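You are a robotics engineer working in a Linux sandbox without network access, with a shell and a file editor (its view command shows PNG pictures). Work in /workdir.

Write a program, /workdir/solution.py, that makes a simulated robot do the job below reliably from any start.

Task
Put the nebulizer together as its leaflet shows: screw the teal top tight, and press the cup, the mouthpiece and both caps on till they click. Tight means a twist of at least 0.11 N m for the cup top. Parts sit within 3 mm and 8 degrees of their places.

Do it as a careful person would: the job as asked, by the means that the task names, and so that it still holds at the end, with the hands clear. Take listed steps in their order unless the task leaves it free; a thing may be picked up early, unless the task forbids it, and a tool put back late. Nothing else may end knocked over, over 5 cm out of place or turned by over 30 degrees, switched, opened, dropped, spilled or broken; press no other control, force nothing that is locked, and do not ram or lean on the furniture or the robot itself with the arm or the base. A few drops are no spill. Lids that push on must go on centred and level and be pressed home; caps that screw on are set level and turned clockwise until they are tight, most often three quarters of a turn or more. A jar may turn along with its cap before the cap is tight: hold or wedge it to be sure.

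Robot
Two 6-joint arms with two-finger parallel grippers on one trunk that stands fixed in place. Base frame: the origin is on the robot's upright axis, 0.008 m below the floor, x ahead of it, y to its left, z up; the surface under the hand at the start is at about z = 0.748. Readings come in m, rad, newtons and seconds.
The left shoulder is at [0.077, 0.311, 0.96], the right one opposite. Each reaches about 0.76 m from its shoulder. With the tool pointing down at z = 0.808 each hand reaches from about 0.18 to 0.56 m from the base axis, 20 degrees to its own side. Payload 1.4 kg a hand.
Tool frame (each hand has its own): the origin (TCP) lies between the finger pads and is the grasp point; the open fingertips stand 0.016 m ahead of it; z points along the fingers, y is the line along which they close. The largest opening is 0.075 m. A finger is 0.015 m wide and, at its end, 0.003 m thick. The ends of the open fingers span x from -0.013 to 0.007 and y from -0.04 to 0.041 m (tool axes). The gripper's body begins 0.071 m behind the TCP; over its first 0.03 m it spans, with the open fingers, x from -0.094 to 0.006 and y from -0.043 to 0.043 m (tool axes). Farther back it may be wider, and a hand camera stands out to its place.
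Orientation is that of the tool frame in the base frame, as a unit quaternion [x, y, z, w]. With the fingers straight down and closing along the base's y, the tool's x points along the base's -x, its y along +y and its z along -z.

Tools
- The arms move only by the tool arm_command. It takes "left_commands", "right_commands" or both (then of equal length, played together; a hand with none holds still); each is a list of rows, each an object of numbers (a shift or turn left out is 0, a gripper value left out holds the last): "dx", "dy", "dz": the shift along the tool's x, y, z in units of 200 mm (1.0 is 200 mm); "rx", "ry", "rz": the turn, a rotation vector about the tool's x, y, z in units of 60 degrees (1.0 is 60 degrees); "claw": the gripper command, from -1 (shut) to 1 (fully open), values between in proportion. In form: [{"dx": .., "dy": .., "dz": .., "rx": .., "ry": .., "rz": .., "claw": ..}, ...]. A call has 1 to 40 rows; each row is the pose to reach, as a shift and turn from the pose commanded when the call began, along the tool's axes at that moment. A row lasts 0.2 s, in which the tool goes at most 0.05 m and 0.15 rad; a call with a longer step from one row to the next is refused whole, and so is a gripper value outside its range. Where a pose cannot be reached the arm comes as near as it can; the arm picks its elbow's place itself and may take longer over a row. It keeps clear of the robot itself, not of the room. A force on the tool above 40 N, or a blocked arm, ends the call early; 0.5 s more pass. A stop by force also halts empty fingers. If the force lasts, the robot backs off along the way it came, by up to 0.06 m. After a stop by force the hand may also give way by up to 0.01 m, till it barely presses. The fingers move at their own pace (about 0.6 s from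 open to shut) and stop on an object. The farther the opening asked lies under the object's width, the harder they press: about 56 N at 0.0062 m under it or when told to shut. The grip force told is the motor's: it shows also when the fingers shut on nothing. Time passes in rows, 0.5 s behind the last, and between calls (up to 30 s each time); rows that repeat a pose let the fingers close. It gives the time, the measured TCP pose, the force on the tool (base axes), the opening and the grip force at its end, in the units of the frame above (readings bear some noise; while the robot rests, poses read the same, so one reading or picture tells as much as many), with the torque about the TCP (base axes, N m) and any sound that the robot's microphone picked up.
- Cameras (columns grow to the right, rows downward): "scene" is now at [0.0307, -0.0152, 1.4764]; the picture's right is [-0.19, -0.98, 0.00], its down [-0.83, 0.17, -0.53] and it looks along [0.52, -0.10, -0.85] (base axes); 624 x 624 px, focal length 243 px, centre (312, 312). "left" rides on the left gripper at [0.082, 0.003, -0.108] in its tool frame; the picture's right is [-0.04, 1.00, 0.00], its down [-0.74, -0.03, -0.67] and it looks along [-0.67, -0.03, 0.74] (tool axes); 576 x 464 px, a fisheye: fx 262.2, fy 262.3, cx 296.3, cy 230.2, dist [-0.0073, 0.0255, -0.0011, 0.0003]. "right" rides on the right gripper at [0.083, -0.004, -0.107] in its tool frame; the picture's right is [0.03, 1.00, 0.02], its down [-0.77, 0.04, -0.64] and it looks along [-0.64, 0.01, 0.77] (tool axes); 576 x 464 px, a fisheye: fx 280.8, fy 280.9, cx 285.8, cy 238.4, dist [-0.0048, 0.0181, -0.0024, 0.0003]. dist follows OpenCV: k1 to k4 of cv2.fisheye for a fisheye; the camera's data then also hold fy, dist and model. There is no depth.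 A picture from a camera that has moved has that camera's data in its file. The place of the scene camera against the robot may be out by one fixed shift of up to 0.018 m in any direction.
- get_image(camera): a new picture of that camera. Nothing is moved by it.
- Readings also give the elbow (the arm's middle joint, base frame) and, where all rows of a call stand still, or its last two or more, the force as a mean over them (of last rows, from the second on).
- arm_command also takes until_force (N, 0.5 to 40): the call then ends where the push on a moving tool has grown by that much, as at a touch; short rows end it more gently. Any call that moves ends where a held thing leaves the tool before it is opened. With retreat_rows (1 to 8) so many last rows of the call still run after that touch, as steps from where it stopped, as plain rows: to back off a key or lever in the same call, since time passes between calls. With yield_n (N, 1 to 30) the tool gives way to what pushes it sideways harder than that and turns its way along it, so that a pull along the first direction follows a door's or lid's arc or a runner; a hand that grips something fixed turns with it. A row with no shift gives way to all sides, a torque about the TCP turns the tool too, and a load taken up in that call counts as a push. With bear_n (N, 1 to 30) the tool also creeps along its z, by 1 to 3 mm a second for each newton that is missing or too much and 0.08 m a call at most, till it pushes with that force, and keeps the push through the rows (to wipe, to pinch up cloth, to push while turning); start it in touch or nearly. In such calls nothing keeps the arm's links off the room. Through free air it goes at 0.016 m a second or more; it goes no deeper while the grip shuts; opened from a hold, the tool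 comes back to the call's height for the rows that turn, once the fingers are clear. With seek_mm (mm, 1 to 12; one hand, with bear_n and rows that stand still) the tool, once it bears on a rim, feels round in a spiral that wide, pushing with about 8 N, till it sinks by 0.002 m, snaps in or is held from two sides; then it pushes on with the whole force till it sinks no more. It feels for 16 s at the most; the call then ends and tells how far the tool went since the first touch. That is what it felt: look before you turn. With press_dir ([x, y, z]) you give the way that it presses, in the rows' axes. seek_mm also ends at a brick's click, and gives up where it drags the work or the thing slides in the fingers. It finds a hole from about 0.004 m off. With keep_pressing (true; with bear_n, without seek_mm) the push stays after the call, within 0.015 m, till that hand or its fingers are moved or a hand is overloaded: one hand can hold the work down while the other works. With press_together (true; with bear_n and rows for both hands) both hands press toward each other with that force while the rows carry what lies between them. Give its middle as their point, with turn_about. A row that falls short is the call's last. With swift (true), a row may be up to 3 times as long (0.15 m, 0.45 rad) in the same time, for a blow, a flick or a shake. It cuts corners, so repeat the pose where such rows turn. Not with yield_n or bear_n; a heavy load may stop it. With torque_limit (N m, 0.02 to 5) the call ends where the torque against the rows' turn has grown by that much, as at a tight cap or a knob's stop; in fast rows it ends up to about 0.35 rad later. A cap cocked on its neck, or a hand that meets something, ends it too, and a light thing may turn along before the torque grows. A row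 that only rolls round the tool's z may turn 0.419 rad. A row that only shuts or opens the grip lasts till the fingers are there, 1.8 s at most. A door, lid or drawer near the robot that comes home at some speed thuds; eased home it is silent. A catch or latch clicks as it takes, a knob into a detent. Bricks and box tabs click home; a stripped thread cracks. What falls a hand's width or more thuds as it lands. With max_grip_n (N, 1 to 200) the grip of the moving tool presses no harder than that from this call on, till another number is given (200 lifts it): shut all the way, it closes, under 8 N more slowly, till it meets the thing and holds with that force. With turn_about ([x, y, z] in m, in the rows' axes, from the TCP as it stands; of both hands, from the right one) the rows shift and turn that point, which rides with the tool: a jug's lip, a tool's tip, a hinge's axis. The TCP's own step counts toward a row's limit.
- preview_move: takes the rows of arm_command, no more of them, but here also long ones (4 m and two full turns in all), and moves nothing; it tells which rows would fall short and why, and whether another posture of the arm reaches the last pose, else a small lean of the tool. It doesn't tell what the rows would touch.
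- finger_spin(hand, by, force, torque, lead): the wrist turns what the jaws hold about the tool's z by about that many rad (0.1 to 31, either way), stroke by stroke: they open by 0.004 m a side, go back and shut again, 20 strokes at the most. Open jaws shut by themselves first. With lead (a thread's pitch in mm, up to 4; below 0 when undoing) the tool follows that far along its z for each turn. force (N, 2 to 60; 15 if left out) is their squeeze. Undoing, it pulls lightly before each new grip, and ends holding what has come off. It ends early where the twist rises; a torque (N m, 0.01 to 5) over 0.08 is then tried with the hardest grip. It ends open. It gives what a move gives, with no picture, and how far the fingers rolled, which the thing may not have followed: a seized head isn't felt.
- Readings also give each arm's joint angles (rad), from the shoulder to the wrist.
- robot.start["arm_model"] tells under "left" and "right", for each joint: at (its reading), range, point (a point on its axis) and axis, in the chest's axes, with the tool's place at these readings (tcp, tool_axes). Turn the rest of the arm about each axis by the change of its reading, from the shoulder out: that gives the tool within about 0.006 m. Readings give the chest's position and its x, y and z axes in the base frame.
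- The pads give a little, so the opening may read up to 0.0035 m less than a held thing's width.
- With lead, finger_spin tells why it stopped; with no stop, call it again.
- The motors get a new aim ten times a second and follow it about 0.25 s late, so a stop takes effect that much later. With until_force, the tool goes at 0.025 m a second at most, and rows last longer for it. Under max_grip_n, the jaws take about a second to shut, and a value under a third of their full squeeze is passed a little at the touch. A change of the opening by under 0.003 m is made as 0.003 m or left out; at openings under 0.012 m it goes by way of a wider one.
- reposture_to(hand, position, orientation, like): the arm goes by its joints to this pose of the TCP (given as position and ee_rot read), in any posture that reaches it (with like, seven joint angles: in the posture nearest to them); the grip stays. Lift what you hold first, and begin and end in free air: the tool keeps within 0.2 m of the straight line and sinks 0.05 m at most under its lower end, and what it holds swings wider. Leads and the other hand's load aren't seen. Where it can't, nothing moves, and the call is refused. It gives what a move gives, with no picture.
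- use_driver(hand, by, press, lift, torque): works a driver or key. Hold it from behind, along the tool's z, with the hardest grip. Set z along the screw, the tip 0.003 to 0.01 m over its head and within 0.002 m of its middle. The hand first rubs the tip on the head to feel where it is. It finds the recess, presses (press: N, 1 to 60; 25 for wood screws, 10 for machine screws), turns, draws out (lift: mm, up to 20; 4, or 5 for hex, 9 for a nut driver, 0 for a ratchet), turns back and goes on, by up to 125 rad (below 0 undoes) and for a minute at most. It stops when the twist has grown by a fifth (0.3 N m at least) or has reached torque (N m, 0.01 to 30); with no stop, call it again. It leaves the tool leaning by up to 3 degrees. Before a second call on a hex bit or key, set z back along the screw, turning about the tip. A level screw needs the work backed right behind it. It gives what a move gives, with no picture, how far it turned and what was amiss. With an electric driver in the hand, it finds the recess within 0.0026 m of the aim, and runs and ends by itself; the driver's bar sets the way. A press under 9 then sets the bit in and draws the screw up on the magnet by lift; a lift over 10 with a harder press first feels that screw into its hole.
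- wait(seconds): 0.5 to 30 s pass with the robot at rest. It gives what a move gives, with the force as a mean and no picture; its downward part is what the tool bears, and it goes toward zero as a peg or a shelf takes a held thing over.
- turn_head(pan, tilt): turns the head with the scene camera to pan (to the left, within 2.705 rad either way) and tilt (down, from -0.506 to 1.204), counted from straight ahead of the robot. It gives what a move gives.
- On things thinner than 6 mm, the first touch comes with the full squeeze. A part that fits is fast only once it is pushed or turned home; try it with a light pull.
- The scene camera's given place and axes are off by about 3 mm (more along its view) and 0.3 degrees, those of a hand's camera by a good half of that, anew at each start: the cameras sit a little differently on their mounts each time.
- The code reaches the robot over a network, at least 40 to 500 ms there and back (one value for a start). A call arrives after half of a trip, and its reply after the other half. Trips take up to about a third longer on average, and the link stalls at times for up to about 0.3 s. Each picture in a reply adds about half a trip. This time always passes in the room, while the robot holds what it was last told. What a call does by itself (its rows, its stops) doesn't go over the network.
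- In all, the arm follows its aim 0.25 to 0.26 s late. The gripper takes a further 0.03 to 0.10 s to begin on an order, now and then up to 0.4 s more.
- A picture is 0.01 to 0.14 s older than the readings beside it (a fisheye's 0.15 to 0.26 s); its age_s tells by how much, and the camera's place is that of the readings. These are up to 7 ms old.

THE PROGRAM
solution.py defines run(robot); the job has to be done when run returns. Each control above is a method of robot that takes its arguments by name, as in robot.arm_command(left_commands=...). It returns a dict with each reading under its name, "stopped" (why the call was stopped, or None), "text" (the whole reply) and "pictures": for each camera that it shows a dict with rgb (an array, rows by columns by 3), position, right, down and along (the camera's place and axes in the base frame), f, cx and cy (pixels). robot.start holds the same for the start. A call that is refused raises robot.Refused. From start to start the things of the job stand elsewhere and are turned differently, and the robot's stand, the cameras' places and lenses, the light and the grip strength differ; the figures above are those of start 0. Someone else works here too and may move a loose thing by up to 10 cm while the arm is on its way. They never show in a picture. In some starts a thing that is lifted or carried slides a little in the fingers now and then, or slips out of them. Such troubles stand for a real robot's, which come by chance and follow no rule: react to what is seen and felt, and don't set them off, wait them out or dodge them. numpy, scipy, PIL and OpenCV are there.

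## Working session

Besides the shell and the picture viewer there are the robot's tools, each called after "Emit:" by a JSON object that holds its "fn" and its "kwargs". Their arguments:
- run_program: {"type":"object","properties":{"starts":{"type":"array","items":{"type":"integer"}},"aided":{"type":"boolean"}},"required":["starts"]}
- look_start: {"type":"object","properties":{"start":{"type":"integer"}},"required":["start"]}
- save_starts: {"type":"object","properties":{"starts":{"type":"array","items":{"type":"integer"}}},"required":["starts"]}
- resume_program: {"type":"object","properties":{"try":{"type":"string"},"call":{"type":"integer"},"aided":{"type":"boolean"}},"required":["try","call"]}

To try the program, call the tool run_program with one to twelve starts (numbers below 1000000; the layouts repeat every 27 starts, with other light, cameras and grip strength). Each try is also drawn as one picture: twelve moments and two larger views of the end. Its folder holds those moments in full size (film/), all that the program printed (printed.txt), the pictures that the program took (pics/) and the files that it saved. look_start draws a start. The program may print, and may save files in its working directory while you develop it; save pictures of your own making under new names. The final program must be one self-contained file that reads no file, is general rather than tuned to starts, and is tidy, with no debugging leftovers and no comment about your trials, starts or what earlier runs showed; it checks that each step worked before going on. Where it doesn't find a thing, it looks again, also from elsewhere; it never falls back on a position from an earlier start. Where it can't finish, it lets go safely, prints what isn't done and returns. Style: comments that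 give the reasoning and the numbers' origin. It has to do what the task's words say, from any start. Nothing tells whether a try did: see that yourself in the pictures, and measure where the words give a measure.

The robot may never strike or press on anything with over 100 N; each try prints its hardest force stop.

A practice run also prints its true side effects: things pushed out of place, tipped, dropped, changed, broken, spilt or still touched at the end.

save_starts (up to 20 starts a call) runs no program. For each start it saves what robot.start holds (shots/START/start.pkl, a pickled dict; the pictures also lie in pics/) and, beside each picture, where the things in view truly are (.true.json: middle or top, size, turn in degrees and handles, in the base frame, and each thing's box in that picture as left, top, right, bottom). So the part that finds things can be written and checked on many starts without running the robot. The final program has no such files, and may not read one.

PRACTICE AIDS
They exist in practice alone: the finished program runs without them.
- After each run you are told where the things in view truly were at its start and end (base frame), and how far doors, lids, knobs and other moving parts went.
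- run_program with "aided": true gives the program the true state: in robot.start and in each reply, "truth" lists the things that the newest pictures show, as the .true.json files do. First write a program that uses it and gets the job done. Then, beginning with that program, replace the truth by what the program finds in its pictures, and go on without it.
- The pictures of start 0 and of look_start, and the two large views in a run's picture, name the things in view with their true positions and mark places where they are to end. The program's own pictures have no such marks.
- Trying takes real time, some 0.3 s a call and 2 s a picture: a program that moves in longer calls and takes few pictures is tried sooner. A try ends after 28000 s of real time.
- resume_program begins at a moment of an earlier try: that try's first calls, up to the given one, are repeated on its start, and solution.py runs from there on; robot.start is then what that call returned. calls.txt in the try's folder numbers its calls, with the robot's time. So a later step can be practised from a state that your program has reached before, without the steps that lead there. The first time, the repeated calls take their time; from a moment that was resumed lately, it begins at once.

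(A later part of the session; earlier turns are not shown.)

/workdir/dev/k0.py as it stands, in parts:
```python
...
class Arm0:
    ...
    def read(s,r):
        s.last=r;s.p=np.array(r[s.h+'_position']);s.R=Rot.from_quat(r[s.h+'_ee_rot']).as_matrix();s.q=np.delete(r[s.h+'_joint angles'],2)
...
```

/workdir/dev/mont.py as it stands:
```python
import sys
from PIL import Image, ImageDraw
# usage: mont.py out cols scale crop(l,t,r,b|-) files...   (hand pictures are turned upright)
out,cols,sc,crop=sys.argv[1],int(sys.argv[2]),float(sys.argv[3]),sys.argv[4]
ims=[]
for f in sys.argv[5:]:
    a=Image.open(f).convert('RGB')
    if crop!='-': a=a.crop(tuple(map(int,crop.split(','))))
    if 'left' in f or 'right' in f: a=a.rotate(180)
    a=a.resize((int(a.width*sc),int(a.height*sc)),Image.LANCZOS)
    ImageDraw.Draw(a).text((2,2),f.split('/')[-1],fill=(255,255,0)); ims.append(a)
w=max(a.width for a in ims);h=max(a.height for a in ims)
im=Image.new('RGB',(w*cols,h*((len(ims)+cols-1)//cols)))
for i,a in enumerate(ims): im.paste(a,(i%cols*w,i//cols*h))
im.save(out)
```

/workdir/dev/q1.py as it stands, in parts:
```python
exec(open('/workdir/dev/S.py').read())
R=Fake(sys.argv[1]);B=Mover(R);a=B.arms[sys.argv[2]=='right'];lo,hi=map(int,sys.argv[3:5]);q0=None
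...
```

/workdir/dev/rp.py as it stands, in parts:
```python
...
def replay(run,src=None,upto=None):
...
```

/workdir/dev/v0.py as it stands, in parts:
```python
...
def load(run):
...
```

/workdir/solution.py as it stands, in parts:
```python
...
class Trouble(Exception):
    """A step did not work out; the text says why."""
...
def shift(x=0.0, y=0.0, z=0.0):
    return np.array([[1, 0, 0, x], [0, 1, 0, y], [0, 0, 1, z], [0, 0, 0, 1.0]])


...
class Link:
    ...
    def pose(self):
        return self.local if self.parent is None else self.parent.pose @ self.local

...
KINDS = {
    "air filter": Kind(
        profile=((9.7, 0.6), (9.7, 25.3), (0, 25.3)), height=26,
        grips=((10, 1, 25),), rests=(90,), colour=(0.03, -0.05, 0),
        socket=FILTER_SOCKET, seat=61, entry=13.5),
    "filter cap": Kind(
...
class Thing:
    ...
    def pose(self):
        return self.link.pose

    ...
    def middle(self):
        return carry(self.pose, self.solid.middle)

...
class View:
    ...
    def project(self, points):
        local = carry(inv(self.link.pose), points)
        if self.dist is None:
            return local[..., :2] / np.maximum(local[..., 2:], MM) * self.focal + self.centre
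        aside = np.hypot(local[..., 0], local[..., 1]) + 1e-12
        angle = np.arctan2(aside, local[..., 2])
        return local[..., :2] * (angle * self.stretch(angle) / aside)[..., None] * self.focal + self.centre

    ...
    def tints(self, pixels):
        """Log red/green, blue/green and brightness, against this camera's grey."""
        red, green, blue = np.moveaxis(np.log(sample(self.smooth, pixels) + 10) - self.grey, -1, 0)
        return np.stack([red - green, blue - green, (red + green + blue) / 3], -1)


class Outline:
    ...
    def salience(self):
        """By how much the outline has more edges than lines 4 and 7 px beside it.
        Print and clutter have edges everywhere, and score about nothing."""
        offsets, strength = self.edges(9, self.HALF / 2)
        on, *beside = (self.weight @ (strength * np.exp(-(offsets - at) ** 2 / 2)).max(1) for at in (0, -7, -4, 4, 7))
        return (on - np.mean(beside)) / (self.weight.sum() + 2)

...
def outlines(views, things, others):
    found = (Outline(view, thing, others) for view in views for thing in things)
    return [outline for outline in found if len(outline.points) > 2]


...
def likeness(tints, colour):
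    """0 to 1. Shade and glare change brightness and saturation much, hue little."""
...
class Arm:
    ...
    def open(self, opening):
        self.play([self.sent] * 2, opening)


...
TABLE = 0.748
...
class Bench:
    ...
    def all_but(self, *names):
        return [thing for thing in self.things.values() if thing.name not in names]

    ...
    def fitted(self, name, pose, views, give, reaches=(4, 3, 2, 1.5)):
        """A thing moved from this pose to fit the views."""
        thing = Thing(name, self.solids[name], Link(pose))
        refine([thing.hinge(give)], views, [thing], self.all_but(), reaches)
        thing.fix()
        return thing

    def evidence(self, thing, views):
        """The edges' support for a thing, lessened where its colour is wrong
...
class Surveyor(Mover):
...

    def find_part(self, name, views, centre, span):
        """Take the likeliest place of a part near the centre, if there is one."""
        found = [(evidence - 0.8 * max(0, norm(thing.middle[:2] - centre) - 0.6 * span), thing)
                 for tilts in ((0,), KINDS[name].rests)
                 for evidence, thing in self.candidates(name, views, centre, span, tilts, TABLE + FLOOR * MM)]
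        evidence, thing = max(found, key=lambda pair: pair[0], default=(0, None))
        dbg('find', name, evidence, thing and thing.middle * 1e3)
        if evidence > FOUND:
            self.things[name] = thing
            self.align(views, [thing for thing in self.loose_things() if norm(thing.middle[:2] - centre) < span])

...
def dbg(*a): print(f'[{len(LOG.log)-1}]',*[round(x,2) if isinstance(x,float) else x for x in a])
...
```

```bash
cd /workdir; cat > dev/p.sh <<'E'
#!/bin/bash
# p.sh RUN START : the printed text, squeezed
grep -v '^ *$' /workdir/runs/$(printf %03d $((10#$1)))_start$2/printed.txt | sed 's/  */ /g;s/\[ /[/g;s/ \]/]/g' | cut -c1-${3:-170}
E
chmod +x dev/p.sh; dev/p.sh 16 44 130| awk '/range/,0' | sed 's/TRUE [^f]*//' | grep -v 'sight\|hold'; dev/p.sh 16 34 | tail -14
```

```text
[165] range -60 70
[166] grip 10 13.5
[169] 60 -60 Tz 0.06 lag 10.1 foot 118.0 tilt 0 yaw 34 cup -45.0 -99.0
[174] grip 10 11.2
[177] 190 -60 Tz 0.04 lag 6.5 foot 116.2 tilt 0 yaw -97 cup -45.0 -99.0
[183] grip 10 12.5
[186] 320 -60 Tz 0.04 lag 9.3 foot 115.2 tilt 0 yaw 134 cup -45.0 -99.0
[192] grip 10 8.1
[195] 450 -60 Tz 0.04 lag 4.5 foot 114.3 tilt 0 yaw 7 cup -45.0 -99.0
[201] grip 10 6.6
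[204] 580 -60 Tz 0.07 lag 5.7 foot 113.4 tilt 0 yaw -122 cup -45.0 -99.0
[211] grip 10 14.3
[214] 710 -60 Tz 0.06 lag 6.2 foot 112.4 tilt 0 yaw 108 cup -45.0 -99.0
[220] grip 10 13.4
[223] 720 60 Tz 0.08 lag 5.1 foot 112.4 tilt 0 yaw 99 cup -45.0 -99.0
[226] 730 50 Tz 0.07 lag 6.7 foot 112.4 tilt 0 yaw 90 cup -45.0 -99.0
[229] 740 40 Tz 0.08 lag 7.5 foot 112.4 tilt 0 yaw 80 cup -45.0 -99.0
[232] 750 30 Tz 0.03 lag 2.0 foot 112.4 tilt 0 yaw 70 cup -45.0 -99.0
[235] 760 20 Tz 0.03 lag 10.4 foot 111.5 tilt 0 yaw 61 cup -45.0 -99.0
[238] 770 10 Tz 0.04 lag 5.8 foot 111.5 tilt 0 yaw 51 cup -45.0 -99.0
[241] 780 0 Tz 0.04 lag 2.9 foot 111.5 tilt 0 yaw 41 cup -45.0 -99.0
[244] 790 -10 Tz 0.09 lag 6.5 foot 111.5 tilt 0 yaw 31 cup -45.0 -99.0
[247] 800 -20 Tz 0.06 lag 9.5 foot 111.5 tilt 0 yaw 21 cup -45.0 -99.0
[250] 810 -30 Tz 0.05 lag 6.6 foot 111.5 tilt 0 yaw 11 cup -45.0 -99.0
[253] 820 -40 Tz 0.1 lag 6.5 foot 111.5 tilt 0 yaw 1 cup -45.0 -99.0
[256] 830 -50 Tz 0.06 lag 9.4 foot 111.5 tilt 0 yaw -8 cup -45.0 -99.0
[259] 840 -60 Tz 0.03 lag 7.5 foot 111.5 tilt 0 yaw -18 cup -45.0 -99.0
[266] grip 10 8.7
[269] 850 60 Tz 0.1 lag 12.1 foot 111.5 tilt 0 yaw -27 cup -45.0 -99.0
[272] 860 50 Tz 0.11 lag 13.7 foot 111.5 tilt 0 yaw -33 cup -45.0 -99.0
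[275] 870 40 Tz 0.14 lag 13.1 foot 111.5 tilt 0 yaw -34 cup -45.0 -99.0
[278] 880 30 Tz 0.18 lag 26.4 foot 111.5 tilt 0 yaw -42 cup -45.0 -99.0
[281] 890 20 Tz 0.22 lag 27.7 foot 110.6 tilt 0 yaw -50 cup -45.0 -99.0
[284] 900 10 Tz 0.2 lag 24.9 foot 110.6 tilt 0 yaw -51 cup -45.0 -99.0
[287] 910 0 Tz 0.09 lag 15.9 foot 110.6 tilt 0 yaw -51 cup -45.0 -99.0
[293] grip 14 13.5
[296] 920 60 Tz 0.15 lag 18.6 foot 110.6 tilt 0 yaw -51 cup -45.0 -99.0
[299] 930 50 Tz 0.15 lag 22.5 foot 110.6 tilt 0 yaw -51 cup -45.0 -99.0
[302] 940 40 Tz 0.22 lag 26.1 foot 110.6 tilt 0 yaw -51 cup -45.0 -99.0
[307] grip 20 15.2
[310] 950 60 Tz 0.08 lag 5.2 foot 110.6 tilt 0 yaw -51 cup -45.0 -99.0
[313] 960 50 Tz 0.23 lag 21.0 foot 110.6 tilt 0 yaw -51 cup -45.0 -99.0
[316] 970 40 Tz 0.16 lag 25.7 foot 110.6 tilt 0 yaw -51 cup -45.0 -99.0
[323] grip 30 30.8
[326] 980 60 Tz 0.13 lag 21.0 foot 110.6 tilt 0 yaw -51 cup -45.0 -99.0
[329] 990 50 Tz 0.41 lag 43.7 foot 110.6 tilt 0 yaw -51 cup -45.0 -99.0
[332] 1000 40 Tz 0.4 lag 36.7 foot 110.6 tilt 0 yaw -51 cup -45.0 -99.0
[336] placed foot 110.6 tilt 0 yaw -51
[336] == mouthpiece right 28.0
[358] grip 28.4 30.01 52.8
[365] measure [0.29, 0.2, 0.65, 0.61] [0.16 -1.14 0.5] [0.07 1.42 0.43] [0.84 -0.16 -0.77 -0.72 -0.72 -0.48]
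[368] measure [0.3, 0.21, 0.66, 0.61] [0.17 0.31 0.1] [-0.09 0.35 0.1] [0. -0.04 -0.01 -0.17 0.07 -0.35]
[376] measure [0.29, 0.27, 0.64, 0.61] [0.01 0.56 -0.1] [-0.13 0.16 -0.07] [-0.16 -0.03 0.17 -0.1 -0.15 -0.42]
[376] d 0.0 [-1.03 -0.2 20.01] tilt 0.34 lag [0.51 1.51 7.] F [3.3 2.5 1.5] foot 156.8 tilt 1 yaw 12
[377] d 1.6 [-0.82 0.07 19.71] tilt 0.35 lag [0.33 0.98 5.3] F [1.1 0.2 -0.6] foot 156.8 tilt 1 yaw 12
[378] d 2.4 [-0.88 0.51 18.81] tilt 0.44 lag [-0.19 0.59 4.2] F [2.9 1.6 0.1] foot 155.8 tilt 1 yaw 12
[379] d 1.1 [-0.24 -0.34 17.81] tilt 0.24 lag [0.21 0.51 5.21] F [3.1 2. 0.1] foot 154.9 tilt 1 yaw 12
[380] d 0.0 [0.81 -0.18 15.32] tilt 0.39 lag [0.4 1.25 5.71] F [0.1 0.5 -1.7] foot 153.0 tilt 1 yaw 12
[381] d 1.6 [0.2 -0.01 15.01] tilt 0.39 lag [0.38 1.22 4.01] F [3. 1.2 0.4] foot 152.1 tilt 1 yaw 12
[382] d 0.0 [0.2 0.01 11.91] tilt 0.39 lag [0.28 1.12 5.11] F [3.4 1.7 1.1] foot 149.3 tilt 1 yaw 12
[383] d 1.9 [-0.55 0.42 10.31] tilt 0.49 lag [-0.12 0.52 2.71] F [3.5 1.5 2.5] foot 148.4 tilt 1 yaw 12
[384] d 5.5 [-0.29 0.54 10.02] tilt 0.92 lag [-0.22 0.62 -0.99] F [3.7 1.3 3.] foot 148.4 tilt 2 yaw 12
[385] d 8.4 [-0.24 0.24 9.13] tilt 0.92 lag [-0.28 0.49 -4.08] F [3.4 1.7 5.1] foot 147.4 tilt 2 yaw 12
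[386] d 8.2 [-0.22 0.1 8.95] tilt 1.39 lag [-0.12 0.51 -3.87] F [-0.3 0.4 2.] foot 147.4 tilt 2 yaw 12
[386] LOWER FAILED
[388] p5 [0.39 -0.94 6.85] tilt 0.92 lag [-12.3 -5.68 -25.43] F [-1. 0.2 5.] foot 146.5 tilt 2 yaw 12
[390] p10 [0.66 -1.64 1.34] tilt 0.44 lag [-25.75 -12.79 -41.82] F [1.3 1. 8.1] foot 141.8 tilt 2 yaw 12
[392] p15 [0.82 -2.44 -1.36] tilt 0.17 lag [-39.7 -20.4 -59.25] F [0.7 1. 15.2] foot 140.9 tilt 2 yaw 12
 !393 None ['heard: snap']
[394] p20 [1.51 -3.93 -6.16] tilt 0.71 lag [-53.77 -28.04 -72.84] F [-0.6 -0.6 16.7] foot 138.1 tilt 1 yaw 12
[397] measure [0.25, 0.14, 0.63, 0.61] [-0.51 -0.14 0.09] [-0.05 0.02 0.12] [0.27 0.01 -0.56 -0.21 0.4 -0.18]
[397] m [0.34 -0.36 -0.39] tilt 0.11 lag [-0.12 0.51 5.93] F [-0.7 -0.2 -3.4] foot 138.1 tilt 1 yaw 12
[400] placed foot 138.1 tilt 1 yaw 12
[400] == valve cap right 28.0
[419] grip 29.8 31.11 52.8
[426] measure [0.48, 0.51, 0.66, 0.57] [-0.5 -0.22 0.21] [-0.27 1.02 -0.22] [-0.63 0.02 1.03 0.06 -0.49 -0.03]
[430] measure [0.5, 0.44, 0.66, 0.58] [0.07 -0.5 0.44] [-0.15 0.2 -0.07] [-0.06 0.06 0.23 -0.02 -0.26 -0.02]
[433] measure [0.46, 0.37, 0.67, 0.57] [0.13 -0.53 -0.19] [-0.1 0.05 0.05] [-0. 0. 0.28 0.06 -0.37 -0.03]
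[433] d 0.0 [0.21 -0.61 13.21] tilt 0.53 lag [-1.11 2.95 1.11] F [4.2 1.4 1.5] foot 192.4 tilt 2 yaw -101
[434] d 0.0 [-0.2 0.15 11.1] tilt 0.55 lag [-0.89 2.62 1.21] F [-0.6 -0.4 -1.] foot 191.5 tilt 2 yaw -100
[435] d 2.0 [0.13 0.25 11.1] tilt 0.68 lag [-1.19 2.52 -0.79] F [2.3 0.4 1.2] foot 191.5 tilt 2 yaw -100
[436] d 0.0 [-0.83 -0.22 7.01] tilt 0.54 lag [-0.39 3.02 1.31] F [2.6 1. 0.8] foot 187.7 tilt 2 yaw -100
[437] d 0.0 [-0.29 0.2 4.79] tilt 0.56 lag [-0.37 2.73 1.5] F [1.2 0.4 0.5] foot 184.9 tilt 2 yaw -101
[438] d 0.0 [0.92 0.38 1.18] tilt 0.67 lag [-1.57 2.43 1.1] F [2.1 1.6 2.] foot 182.1 tilt 2 yaw -101
[440] p5 [-0.03 0.32 -0.61] tilt 0.56 lag [-12.41 -3.6 -20.71] F [0.9 -0.1 5.3] foot 181.2 tilt 2 yaw -101
[442] p10 [0.03 0.55 -2.51] tilt 0.68 lag [-25.2 -10.48 -40.82] F [1.4 0.8 9.9] foot 180.3 tilt 1 yaw -100
 !443 None ['heard: snap']
[444] p15 [-1.46 0.15 -4.81] tilt 0.44 lag [-37.75 -17.37 -58.93] F [-0.8 0.3 12.3] foot 180.3 tilt 0 yaw -101
[447] measure [0.39, 0.32, 0.67, 0.57] [0.02 0.42 0.15] [-0.24 -0.1 0.08] [0.08 0.11 -0.27 0.04 -0.59 -0.09]
[447] m [0.28 0.59 -0.37] tilt 1.12 lag [-1.77 2.83 2.8] F [1.2 0.2 1.] foot 180.3 tilt 0 yaw -101
[450] placed foot 180.3 tilt 0 yaw -101
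END calls 451 pics 160 cpu 52
[21] find air filter 0.45 [421.51 239.04 763.08]
[39] find cup top 0.36 [473.76 -255.36 772.72]
[39] find valve cap 0.58 [557.12 -156.58 759.24]
[39] find mouthpiece 0.39 [544.02 -238.55 766.08]
[39] find medicine cup 0.15 [690.25 -139.55 767.49]
Traceback (most recent call last):
 File "solution.py", line 1580, in run
 try: _run(LOG)
 ~~~~^^^^^
 File "solution.py", line 1558, in run
 p=B.plan(n,B.things[n].pose,B.compressor.pose@B.home(n),True);dbg('==',n,p.arm.side,np.arctan2(-p.grasp[2,0],-p.grasp[2,2])/DEG)
 ~~~~~~~~^^^
KeyError: 'medicine cup'
END calls 41 pics 19 cpu 33
```

```bash
cd /workdir; dev/p.sh 16 15 130| awk '/range/,0' | sed 's/TRUE [^f]*//' | grep -v 'sight\|hold\|measure' | awk 'NR<3||NR>26' | sed 's/lag \[[^]]*\]//'
```

```text
[181] range -20 40
[182] grip 10 13.4
[301] 690 30 Tz 0.13 lag 23.4 foot 111.0 tilt 0 yaw -180 cup -136.0 -68.0
[304] 700 20 Tz 0.08 lag 14.5 foot 111.0 tilt 0 yaw -180 cup -136.0 -68.0
[307] 710 10 Tz 0.17 lag 24.1 foot 111.0 tilt 0 yaw -180 cup -136.0 -68.0
[313] grip 14 11.4
[316] 720 30 Tz 0.19 lag 27.4 foot 111.0 tilt 0 yaw 175 cup -136.0 -68.0
[319] 730 20 Tz 0.09 lag 24.0 foot 110.0 tilt 0 yaw 173 cup -136.0 -68.0
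[322] 740 10 Tz 0.13 lag 20.9 foot 111.0 tilt 0 yaw 173 cup -136.0 -68.0
[325] 750 0 Tz 0.22 lag 21.5 foot 111.0 tilt 0 yaw 173 cup -136.0 -68.0
[332] grip 20 16.1
[335] 760 30 Tz 0.1 lag 17.5 foot 111.0 tilt 0 yaw 173 cup -136.0 -68.0
[338] 770 20 Tz 0.09 lag 8.7 foot 111.0 tilt 0 yaw 173 cup -136.0 -68.0
[341] 780 10 Tz 0.02 lag 0.0 foot 111.0 tilt 0 yaw 173 cup -136.0 -68.0
[347] grip 30 31.9
[350] 790 30 Tz 0.28 lag 31.8 foot 110.0 tilt 0 yaw 173 cup -136.0 -68.0
[353] 800 20 Tz 0.17 lag 12.4 foot 110.0 tilt 0 yaw 173 cup -136.0 -68.0
[356] 810 10 Tz 0.25 lag 19.1 foot 110.0 tilt 0 yaw 173 cup -136.0 -68.0
[367] grip 54 54.0
[370] 820 30 Tz 0.02 lag 4.6 foot 110.0 tilt 0 yaw 174 cup -136.0 -69.0
[373] 830 20 Tz -0.01 lag 0.0 foot 111.0 tilt 0 yaw 174 cup -136.0 -68.0
[376] 840 10 Tz 0.04 lag 12.2 foot 110.0 tilt 0 yaw 174 cup -136.0 -68.0
[380] placed foot 111.0 tilt 0 yaw 174
[380] == mouthpiece right 49.0
[403] grip 27.9 28.85 54.5
[419] d 0.0 [-1.67 -0.31 19.42] tilt 1.36  F [3.2 1.2 -0.4] foot 157.5 tilt 3 yaw 3
[420] d 1.1 [-2.08 0.86 18.71] tilt 0.86  F [1. 0.1 -0.4] foot 156.5 tilt 2 yaw 3
[421] d 0.0 [-1.6 -0.16 15.12] tilt 1.09  F [3.4 1.2 0.2] foot 152.6 tilt 2 yaw 3
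[422] d 0.0 [-1.25 -0.09 15.12] tilt 1.09  F [3.5 1.7 -0.4] foot 152.6 tilt 2 yaw 3
[423] d 1.2 [-0.26 -0.41 16.03] tilt 1.2  F [-0.7 0.4 -1.1] foot 153.6 tilt 3 yaw 3
[424] d 2.9 [-0.49 -0.38 15.83] tilt 1.18  F [0.3 -0.5 -1.8] foot 153.6 tilt 3 yaw 3
[425] d 5.7 [-0.4 0.79 16.42] tilt 0.95  F [3.3 0.2 0.5] foot 154.5 tilt 2 yaw 3
[426] d 2.1 [0.79 -0.1 12.14] tilt 1.08  F [6.4 3.5 0.9] foot 149.7 tilt 3 yaw 3
[427] d 2.5 [-0.66 -0.01 10.92] tilt 1.15  F [3.1 1.2 0.4] foot 148.7 tilt 2 yaw 3
[428] d 5.6 [-0.35 0.72 10.23] tilt 0.68  F [3.5 1.7 2.6] foot 148.7 tilt 2 yaw 3
[429] d 9.0 [-0.68 0.67 9.73] tilt 0.6  F [5. 2.1 2.3] foot 147.7 tilt 2 yaw 3
[430] d 9.3 [0.64 0.08 9.96] tilt 0.47  F [-0.5 -0.2 -0.1] foot 148.7 tilt 2 yaw 3
[430] LOWER FAILED
[432] p5 [0.19 -0.98 7.36] tilt 0.65  F [-1.8 -0.7 3.5] foot 147.7 tilt 2 yaw 3
[434] p10 [0.66 -1.22 1.15] tilt 1.27  F [1.2 0. 10.3] foot 142.9 tilt 2 yaw 3
[436] p15 [1.27 -3.61 -2.02] tilt 1.79  F [0.8 0.1 14.5] foot 141.9 tilt 2 yaw 3
 !437 None ['heard: snap']
[438] p20 [1.35 -4.49 -7.22] tilt 2.24  F [-2.2 -0.7 17.2] foot 139.0 tilt 2 yaw 3
[441] m [-0.29 0.09 0.47] tilt 0.92  F [2.6 1.5 -2.8] foot 139.0 tilt 2 yaw 3
[444] placed foot 139.0 tilt 2 yaw 2
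[444] == valve cap right 49.0
[455] grip 28.2 29.88 54.1
[471] d 0.0 [-0.19 0.04 13.2] tilt 0.3  F [0.3 0. 1.] foot 193.9 tilt 6 yaw -155
[472] d 0.0 [-1.58 0.64 10.4] tilt 0.45  F [-1.7 -0.7 1.] foot 190.9 tilt 6 yaw -155
[473] d 0.0 [-0.73 -0.68 10.31] tilt 0.48  F [-1.3 -0.6 0.5] foot 190.9 tilt 6 yaw -155
[474] d 0.0 [-1.04 0.32 8.8] tilt 0.6  F [0.4 -1.7 0.8] foot 189.0 tilt 6 yaw -155
[475] d 0.2 [-0.33 -0.45 8.91] tilt 0.56  F [-2.1 -1.1 0.8] foot 190.0 tilt 6 yaw -155
[476] d 0.6 [1.16 -0.03 7.69] tilt 0.37  F [1. 0.3 2.5] foot 188.0 tilt 6 yaw -155
[477] d 0.7 [1.17 0.07 7.79] tilt 0.37  F [2.6 1.1 3.9] foot 188.0 tilt 6 yaw -155
[478] d 0.0 [0.66 -0.41 6.7] tilt 0.49  F [-2.4 -0.6 -0.1] foot 187.1 tilt 6 yaw -155
[479] d 2.3 [0.67 -0.31 6.9] tilt 0.49  F [2. 1.8 1.7] foot 187.1 tilt 6 yaw -155
[480] d 3.5 [1.05 -0.64 6.3] tilt 0.42  F [0.4 2. 4.5] foot 187.1 tilt 6 yaw -155
[481] d 5.5 [0.78 -0.05 6.3] tilt 0.25  F [2.2 0.9 4.2] foot 187.1 tilt 6 yaw -155
[482] d 7.1 [0.63 0.36 6.] tilt 0.25  F [-0.5 -0.4 1.8] foot 187.1 tilt 6 yaw -155
[483] d 3.7 [-0.67 -0.47 1.82] tilt 0.41  F [1.8 1.7 0.] foot 182.2 tilt 5 yaw -155
[484] d 4.3 [-0.41 0.7 0.9] tilt 0.38  F [0.2 0.2 1.6] foot 182.2 tilt 5 yaw -155
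[486] p5 [-0.19 -0.08 -2.19] tilt 0.16  F [-4.8 -3.1 6.5] foot 181.2 tilt 4 yaw -155
[488] p10 [-1.31 0.5 -4.38] tilt 0.41  F [-3.5 -1.6 10.7] foot 180.3 tilt 2 yaw -155
 !489 None ['heard: snap']
[490] p15 [-3.42 1.02 -8.26] tilt 1.34  F [-4. -2.1 16.4] foot 179.3 tilt 1 yaw -155
[493] m [0.31 -0.01 0.01] tilt 1.51  F [-4.2 -2.7 -0.5] foot 179.3 tilt 1 yaw -155
[496] placed foot 179.3 tilt 1 yaw -155
END calls 497 pics 147 cpu 53
```

```bash
cd /workdir; ls runs/016_start34/pics | grep png | tail -5; python dev/mont.py /tmp/a.png 2 1 - $(ls runs/016_start34/pics/*.png | tail -4)
```

```text
038_right.png
041_right.png
043_right.png
046_right.png
048_right.png
```

View /tmp/a.png

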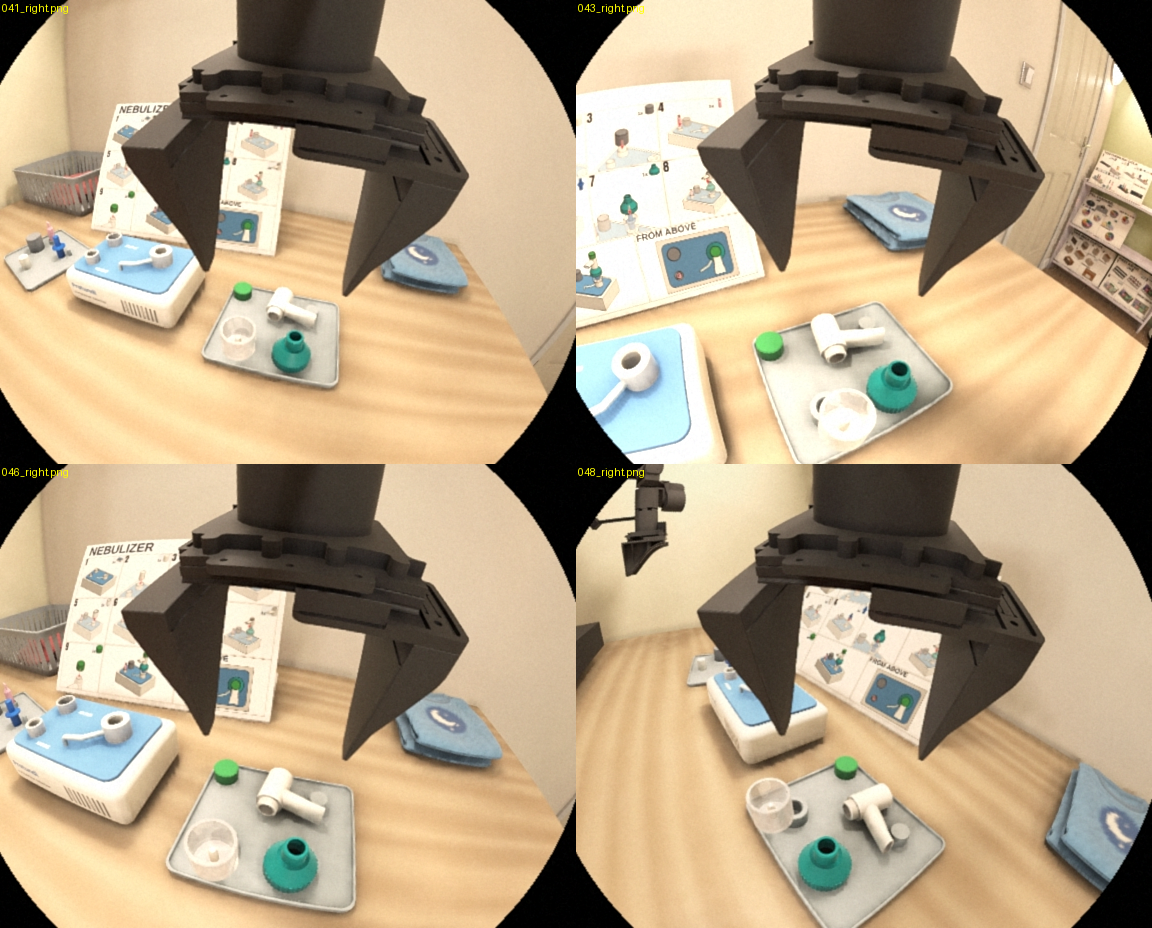

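```bash
cd /workdir; cat > /tmp/r2.py <<'E'
import sys;sys.path.insert(0,'/workdir/dev');from rp import *
s=open('/workdir/runs/016_start34/solution.py').read().replace("        dbg('find', name","        if name=='medicine cup': raise Trouble()\n        dbg('find', name");open('/tmp/s.py','w').write(s)
G,FR=replay('016_start34','/tmp/s.py');globals().update({k:v for k,v in G.items() if k[0]!='_'});L=FR['find_part'];B=L['self'];V=L['views']
for e,t in sorted(L['found'],key=lambda p:-p[0])[:20]: print(round(e,2),t.middle*1e3,round(t.pose[2,2],1),t.tint if hasattr(t,'tint') else '')
T=LOG.truth['medicine cup'];print(T)
t=B.fitted('medicine cup',shift(T['centre'][0]-.006,T['centre'][1],TABLE+.004),V,(3,3,1,2,2,5));print(B.evidence(t,V),t.middle,t.tint,[(round(l.salience(),2),round(l.share,2)) for l in outlines(V,[t],B.all_but())])
for v in V: print(v.tints(v.project(t.middle[None])),likeness(v.tints(v.project(t.middle[None])),KINDS['medicine cup'].colour))
E
python /tmp/r2.py
```

```text
ended at 39 Trouble()
0.15 [ 690.25 -139.55  767.49] -0.0 [-0.01 -0.02  0.09]
0.15 [ 705.78 -136.    767.81] 0.0 [-0.03 -0.01  0.1 ]
0.13 [ 445.76 -196.77  779.05] 1.0 [ 0.02 -0.02  0.05]
0.1 [ 686.92 -113.7   774.54] 1.0 [-0.01 -0.03 -0.13]
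0.06 [ 681.18 -103.99  768.83] 0.0 [-0.03  0.01 -0.12]
0.05 [ 693.59 -147.58  775.21] 1.0 [-0.01 -0.02  0.14]
0.03 [ 708.49 -144.07  768.27] -0.0 [-0.03 -0.02  0.15]
0.03 [ 672.24 -152.84  776.14] 1.0 [ 0.02 -0.04  0.03]
0.03 [ 708.98 -142.58  768.09] -0.0 [-0.01 -0.02  0.14]
0.02 [ 706.47 -143.73  775.65] 1.0 [-0.03 -0.02  0.15]
0.01 [ 694.12 -149.3   767.45] -0.0 [-0.02 -0.02  0.14]
0.0 [ 530.35 -253.86  778.66] 1.0 
-0.01 [ 445.47 -259.13  780.54] 1.0 [-0.06 -0.03 -0.48]
-0.02 [ 453.58 -101.88  775.06] 1.0 
-0.02 [709.06 -98.35 769.21] -0.0 [-0.1   0.02 -0.29]
-0.03 [ 711.78 -104.55  768.48] -0.0 [-0.18  0.07 -0.41]
-0.03 [439.78 -91.96 774.94] 1.0 
-0.04 [706.98 -84.42 769.29] 0.1 [-0.28  0.11 -0.46]
-0.06 [ 717.82 -101.29  768.09] 0.0 [-0.09 -0.01 -0.3 ]
-0.1 [ 709.75 -104.41  775.53] 1.0 [-0.11  0.04 -0.37]
{'name': 'medicine cup', 'centre': [0.456, -0.196, 0.781], 'size': [0.039, 0.039, 0.055], 'yaw': 88.0, 'tilt': 4, 'foot_top_z': [0.752, 0.81]}
0.28896815829082956 [ 0.45 -0.2   0.78] [ 0.01 -0.01  0.09] [(np.float64(0.32), np.float64(1.0)), (np.float64(0.22), np.float64(1.0)), (np.float64(0.32), np.float64(1.0)), (np.float64(0.41), np.float64(1.0))]
[[-0.02 -0.01  0.15]] [0.8]
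[[-0.02 -0.02  0.15]] [0.76]
[[ 0.06 -0.07  0.02]] [0.64]
[[ 0.03 -0.03  0.03]] [0.97]
```

```bash
cd /workdir; cat > dev/q2.py <<'E'
import sys,pickle,numpy as np
log=pickle.load(open(f'/workdir/runs/{sys.argv[1]}/log.pkl','rb'));s=sys.argv[2]
for i in range(int(sys.argv[3]),int(sys.argv[4])):
    n,k,r=log[i]
    if s+'_commands' in k: print(i,len(k[s+'_commands']),np.round(np.array(r[s+'_position'])*1e3,1),'w',r[s+'_gripper_width'],r[s+'_gripper_force'],'F',r[s+'_contact_force'],'T',r[s+'_torque'],r[s+'_joint angles'][:2]+r[s+'_joint angles'][3:])
E
python dev/q2.py 016_start15 right 290 380; grep -n 'range\|== cup' runs/016_start15/printed.txt; sed -n '368,380p' runs/016_start15/calls.txt | cut -c1-100
```

```text
291 1 [563.4  12.5 903.9] w 0.0211 9.8 F [0.5, -1.0, -1.3] T [-0.03, 0.0, 0.11] [0.623, 0.92, 0.901, 0.681, 1.918, 0.424]
292 2 [563.2  12.2 903.5] w 0.036 0.1 F [1.1, 1.2, 0.9] T [0.0, -0.06, 0.0] [0.623, 0.92, 0.902, 0.682, 1.918, 0.424]
293 13 [565.1   3.5 909.5] w 0.036 0.1 F [-4.3, -1.7, -1.0] T [0.02, -0.05, -0.01] [0.463, 0.897, 0.927, 0.682, 1.159, -0.524]
294 1 [565.9   3.3 906.1] w 0.036 0.0 F [1.2, 1.4, 0.1] T [-0.05, 0.06, -0.05] [0.463, 0.904, 0.925, 0.681, 1.159, -0.534]
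295 1 [567.4   3.4 906.8] w 0.036 0.0 F [-1.1, -0.3, 0.7] T [-0.03, 0.02, 0.01] [0.461, 0.904, 0.925, 0.674, 1.159, -0.534]
296 1 [568.1   3.8 904.9] w 0.036 0.0 F [-0.3, 0.0, 1.4] T [-0.04, 0.01, -0.05] [0.461, 0.906, 0.934, 0.661, 1.159, -0.534]
297 1 [566.9   3.8 901.7] w 0.036 0.1 F [-3.2, -2.4, 0.2] T [0.03, -0.02, -0.01] [0.463, 0.906, 0.942, 0.656, 1.159, -0.534]
298 5 [570.6   3.3 904.8] w 0.0208 11.8 F [-1.2, 0.1, 1.6] T [0.01, 0.0, 0.0] [0.457, 0.902, 0.942, 0.644, 1.155, -0.531]
300 5 [568.5   5.8 903.6] w 0.0211 12.9 F [3.4, 0.8, 4.1] T [-0.02, 0.02, 0.13] [0.482, 0.866, 1.019, 0.567, 1.258, -0.387]
303 4 [568.1   8.  903.5] w 0.0208 10.2 F [1.7, 2.1, 3.9] T [-0.02, 0.02, 0.08] [0.511, 0.836, 1.077, 0.501, 1.395, -0.216]
306 4 [568.3   9.5 903.3] w 0.0208 10.8 F [1.8, 0.5, 2.7] T [-0.05, -0.07, 0.17] [0.539, 0.831, 1.089, 0.483, 1.527, -0.07]
308 1 [568.6   9.4 904. ] w 0.0208 9.7 F [1.9, 0.0, -0.3] T [-0.04, -0.01, 0.08] [0.539, 0.827, 1.094, 0.478, 1.527, -0.07]
309 2 [564.9   8.1 901.6] w 0.0357 0.0 F [2.7, 0.7, 0.6] T [0.02, -0.04, 0.06] [0.541, 0.827, 1.094, 0.494, 1.531, -0.059]
310 7 [566.6   5.4 908.5] w 0.0357 0.0 F [-6.6, -3.0, -1.7] T [0.02, -0.04, -0.07] [0.466, 0.92, 0.887, 0.707, 1.162, -0.529]
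311 1 [566.9   2.8 904.1] w 0.0357 0.0 F [3.3, 1.6, 0.9] T [-0.01, 0.04, 0.0] [0.461, 0.918, 0.904, 0.696, 1.161, -0.531]
312 1 [567.2   2.8 901.4] w 0.0357 0.3 F [3.0, 0.7, 1.2] T [0.0, 0.07, -0.04] [0.461, 0.918, 0.915, 0.682, 1.161, -0.531]
313 5 [5.685e+02 9.000e-01 9.046e+02] w 0.0208 11.4 F [-0.4, -0.8, 1.7] T [-0.02, 0.02, 0.02] [0.457, 0.918, 0.904, 0.695, 1.161, -0.536]
315 4 [565.9   3.  903.6] w 0.0208 11.8 F [-0.9, -0.4, 6.3] T [-0.05, -0.08, 0.19] [0.48, 0.862, 1.018, 0.586, 1.258, -0.391]
318 4 [563.5   3.9 903.3] w 0.0208 11.8 F [0.0, -1.1, 5.3] T [-0.08, -0.09, 0.09] [0.51, 0.829, 1.08, 0.529, 1.393, -0.225]
321 4 [562.9   6.6 903. ] w 0.0205 10.4 F [2.2, 0.0, 4.6] T [-0.06, -0.02, 0.13] [0.541, 0.82, 1.1, 0.503, 1.531, -0.066]
324 4 [562.6   8.8 902.9] w 0.0208 12.2 F [-2.8, -2.2, 1.7] T [0.02, -0.02, 0.22] [0.571, 0.829, 1.084, 0.513, 1.665, 0.089]
326 1 [564.    7.9 903.7] w 0.0208 12.8 F [-0.2, -1.1, 2.6] T [-0.08, 0.01, 0.01] [0.569, 0.831, 1.079, 0.517, 1.663, 0.089]
327 2 [562.2   7.8 900.2] w 0.036 0.0 F [0.2, 0.3, -0.6] T [0.0, 0.0, 0.03] [0.569, 0.829, 1.091, 0.51, 1.663, 0.089]
328 9 [566.7   4.2 907.5] w 0.036 0.0 F [-6.8, -2.5, -1.3] T [0.0, -0.03, -0.04] [0.463, 0.915, 0.901, 0.696, 1.157, -0.531]
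329 1 [567.5   3.5 906.5] w 0.036 0.1 F [0.9, 0.1, 0.8] T [-0.04, 0.07, -0.02] [0.461, 0.915, 0.908, 0.689, 1.157, -0.532]
330 1 [567.4   3.4 904.5] w 0.036 0.1 F [0.6, 0.2, 0.9] T [-0.01, 0.05, -0.02] [0.461, 0.915, 0.915, 0.682, 1.159, -0.532]
331 1 [567.8   3.3 901.1] w 0.036 0.1 F [1.7, 1.5, 0.9] T [-0.03, 0.02, -0.02] [0.461, 0.913, 0.929, 0.667, 1.159, -0.532]
332 5 [5.668e+02 7.000e-01 9.038e+02] w 0.0205 16.1 F [-1.5, -0.9, 1.1] T [0.0, 0.0, 0.0] [0.457, 0.904, 0.935, 0.672, 1.159, -0.534]
334 4 [564.5   1.1 902.7] w 0.0201 16.2 F [-1.1, -0.7, 4.5] T [0.03, 0.0, 0.1] [0.478, 0.859, 1.025, 0.59, 1.26, -0.38]
337 4 [561.4   2.1 902. ] w 0.0195 15.9 F [-6.0, -3.4, 3.7] T [0.08, -0.07, 0.09] [0.508, 0.827, 1.082, 0.539, 1.391, -0.211]
340 4 [552.2  -1.7 898.2] w 0.0003 0.0 F [-0.2, 0.4, 0.6] T [-0.01, 0.01, 0.02] [0.539, 0.812, 1.108, 0.559, 1.536, -0.051]
342 1 [ 5.527e+02 -7.000e-01  8.981e+02] w 0.0003 0.0 F [-5.9, -3.1, 0.7] T [-0.03, 0.07, 0.02] [0.541, 0.812, 1.108, 0.553, 1.539, -0.051]
343 2 [561.9   6.4 905. ] w 0.0353 0.0 F [-0.7, -1.4, 0.7] T [-0.03, 0.08, 0.03] [0.543, 0.812, 1.108, 0.499, 1.536, -0.049]
344 7 [567.1   6.  907.1] w 0.0353 0.0 F [-6.7, -2.4, -1.1] T [0.03, -0.08, 0.0] [0.466, 0.913, 0.908, 0.684, 1.164, -0.525]
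345 1 [567.2   4.8 904.5] w 0.0353 0.0 F [1.6, 0.4, 0.6] T [0.03, 0.04, 0.01] [0.464, 0.911, 0.92, 0.675, 1.164, -0.527]
346 1 [568.    3.2 901.2] w 0.0353 0.0 F [0.3, 0.0, 1.1] T [-0.01, -0.01, -0.01] [0.461, 0.913, 0.93, 0.665, 1.166, -0.529]
347 5 [567.7   1.1 904.3] w 0.0201 31.9 F [-1.9, -1.2, 1.5] T [-0.01, -0.05, -0.02] [0.459, 0.904, 0.934, 0.67, 1.166, -0.532]
349 4 [565.3   2.5 903.5] w 0.0201 31.7 F [1.4, 0.1, 6.0] T [-0.06, -0.04, 0.28] [0.478, 0.857, 1.028, 0.581, 1.255, -0.398]
352 4 [561.7   2.9 903. ] w 0.0195 29.1 F [0.0, 0.3, 6.6] T [0.02, -0.1, 0.17] [0.506, 0.829, 1.079, 0.541, 1.386, -0.215]
355 4 [558.7   3.7 903.1] w 0.0192 27.6 F [-1.4, -2.0, 6.6] T [0.07, -0.11, 0.25] [0.538, 0.815, 1.096, 0.532, 1.518, -0.065]
357 1 [558.6   3.9 903.6] w 0.0189 25.8 F [-5.2, -4.5, 3.0] T [0.08, -0.02, 0.14] [0.541, 0.81, 1.107, 0.522, 1.531, -0.061]
358 2 [561.8   5.9 905.3] w 0.036 0.1 F [-0.7, -1.2, 1.1] T [-0.03, 0.02, 0.08] [0.541, 0.81, 1.112, 0.499, 1.531, -0.061]
359 7 [566.1   5.6 906.2] w 0.036 0.1 F [-7.2, -2.5, -1.1] T [-0.01, -0.04, -0.04] [0.466, 0.909, 0.918, 0.679, 1.162, -0.527]
360 1 [567.1   5.2 905.8] w 0.036 0.2 F [-2.4, -1.3, 0.7] T [0.04, 0.01, 0.0] [0.464, 0.909, 0.92, 0.677, 1.162, -0.529]
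361 1 [567.9   3.6 901.7] w 0.036 0.1 F [4.5, 1.6, 2.2] T [-0.03, 0.04, -0.05] [0.463, 0.911, 0.932, 0.665, 1.162, -0.531]
362 1 [569.2   3.2 899.8] w 0.036 0.4 F [3.2, 0.8, 1.6] T [0.0, 0.02, -0.02] [0.461, 0.911, 0.941, 0.649, 1.166, -0.531]
363 1 [568.8   2.5 897.7] w 0.036 0.7 F [4.2, 2.2, 1.2] T [0.02, 0.02, 0.03] [0.461, 0.911, 0.949, 0.644, 1.169, -0.531]
364 1 [567.5   2.  896.9] w 0.036 0.3 F [-1.9, -1.5, -0.2] T [-0.01, -0.04, -0.02] [0.461, 0.913, 0.946, 0.656, 1.168, -0.534]
365 1 [ 5.665e+02 -1.000e-01  8.980e+02] w 0.036 0.0 F [1.0, 1.0, 0.9] T [-0.06, 0.03, -0.02] [0.457, 0.911, 0.941, 0.668, 1.161, -0.534]
366 1 [566.6   2.5 897.7] w 0.036 0.4 F [-1.7, -1.1, 0.2] T [-0.06, 0.0, -0.04] [0.461, 0.915, 0.935, 0.667, 1.161, -0.534]
367 5 [ 5.657e+02 -6.000e-01  9.039e+02] w 0.0195 54.0 F [-1.3, -3.1, 3.1] T [-0.03, -0.13, -0.07] [0.456, 0.901, 0.937, 0.679, 1.157, -0.536]
369 4 [ 5.624e+02 -7.000e-01  9.028e+02] w 0.018 53.8 F [-2.7, -3.2, 8.5] T [0.08, -0.18, 0.02] [0.476, 0.866, 1.002, 0.623, 1.262, -0.368]
372 4 [553.2  -5.4 897.8] w 0.0 41.1 F [-0.1, 0.0, 0.0] T [0.02, 0.03, -0.01] [0.506, 0.824, 1.086, 0.588, 1.403, -0.211]
375 4 [552.1  -2.8 896.1] w 0.0 41.4 F [-1.3, -1.2, 7.3] T [0.0, -0.06, 0.04] [0.539, 0.815, 1.107, 0.56, 1.541, -0.058]
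377 1 [552.4  -2.7 897.3] w 0.0 41.3 F [-2.3, -2.8, 4.2] T [-0.05, 0.03, 0.06] [0.539, 0.81, 1.114, 0.553, 1.545, -0.058]
378 2 [558.  -11.1 898.2] w 0.0298 0.1 F [-0.9, -2.9, 5.1] T [0.02, 0.07, 0.09] [0.527, 0.808, 1.114, 0.552, 1.56, -0.054]
379 6 [538.4 -10.9 929.7] w 0.0301 0.0 F [3.3, 2.0, 0.4] T [-0.02, -0.03, -0.02] [0.541, 0.665, 1.257, 0.499, 1.545, -0.056]
58:[139] == cup top right 42.0
72:[181] range -20 40
368 532.7 s get_image
369 534.3 s arm_command
370 534.5 s get_image
371 534.9 s get_image
372 536.8 s arm_command
373 537.0 s get_image
374 537.3 s get_image
375 539.0 s arm_command
376 539.2 s get_image
377 540.2 s arm_command
378 541.5 s arm_command
379 543.4 s arm_command
380 543.6 s get_image
```

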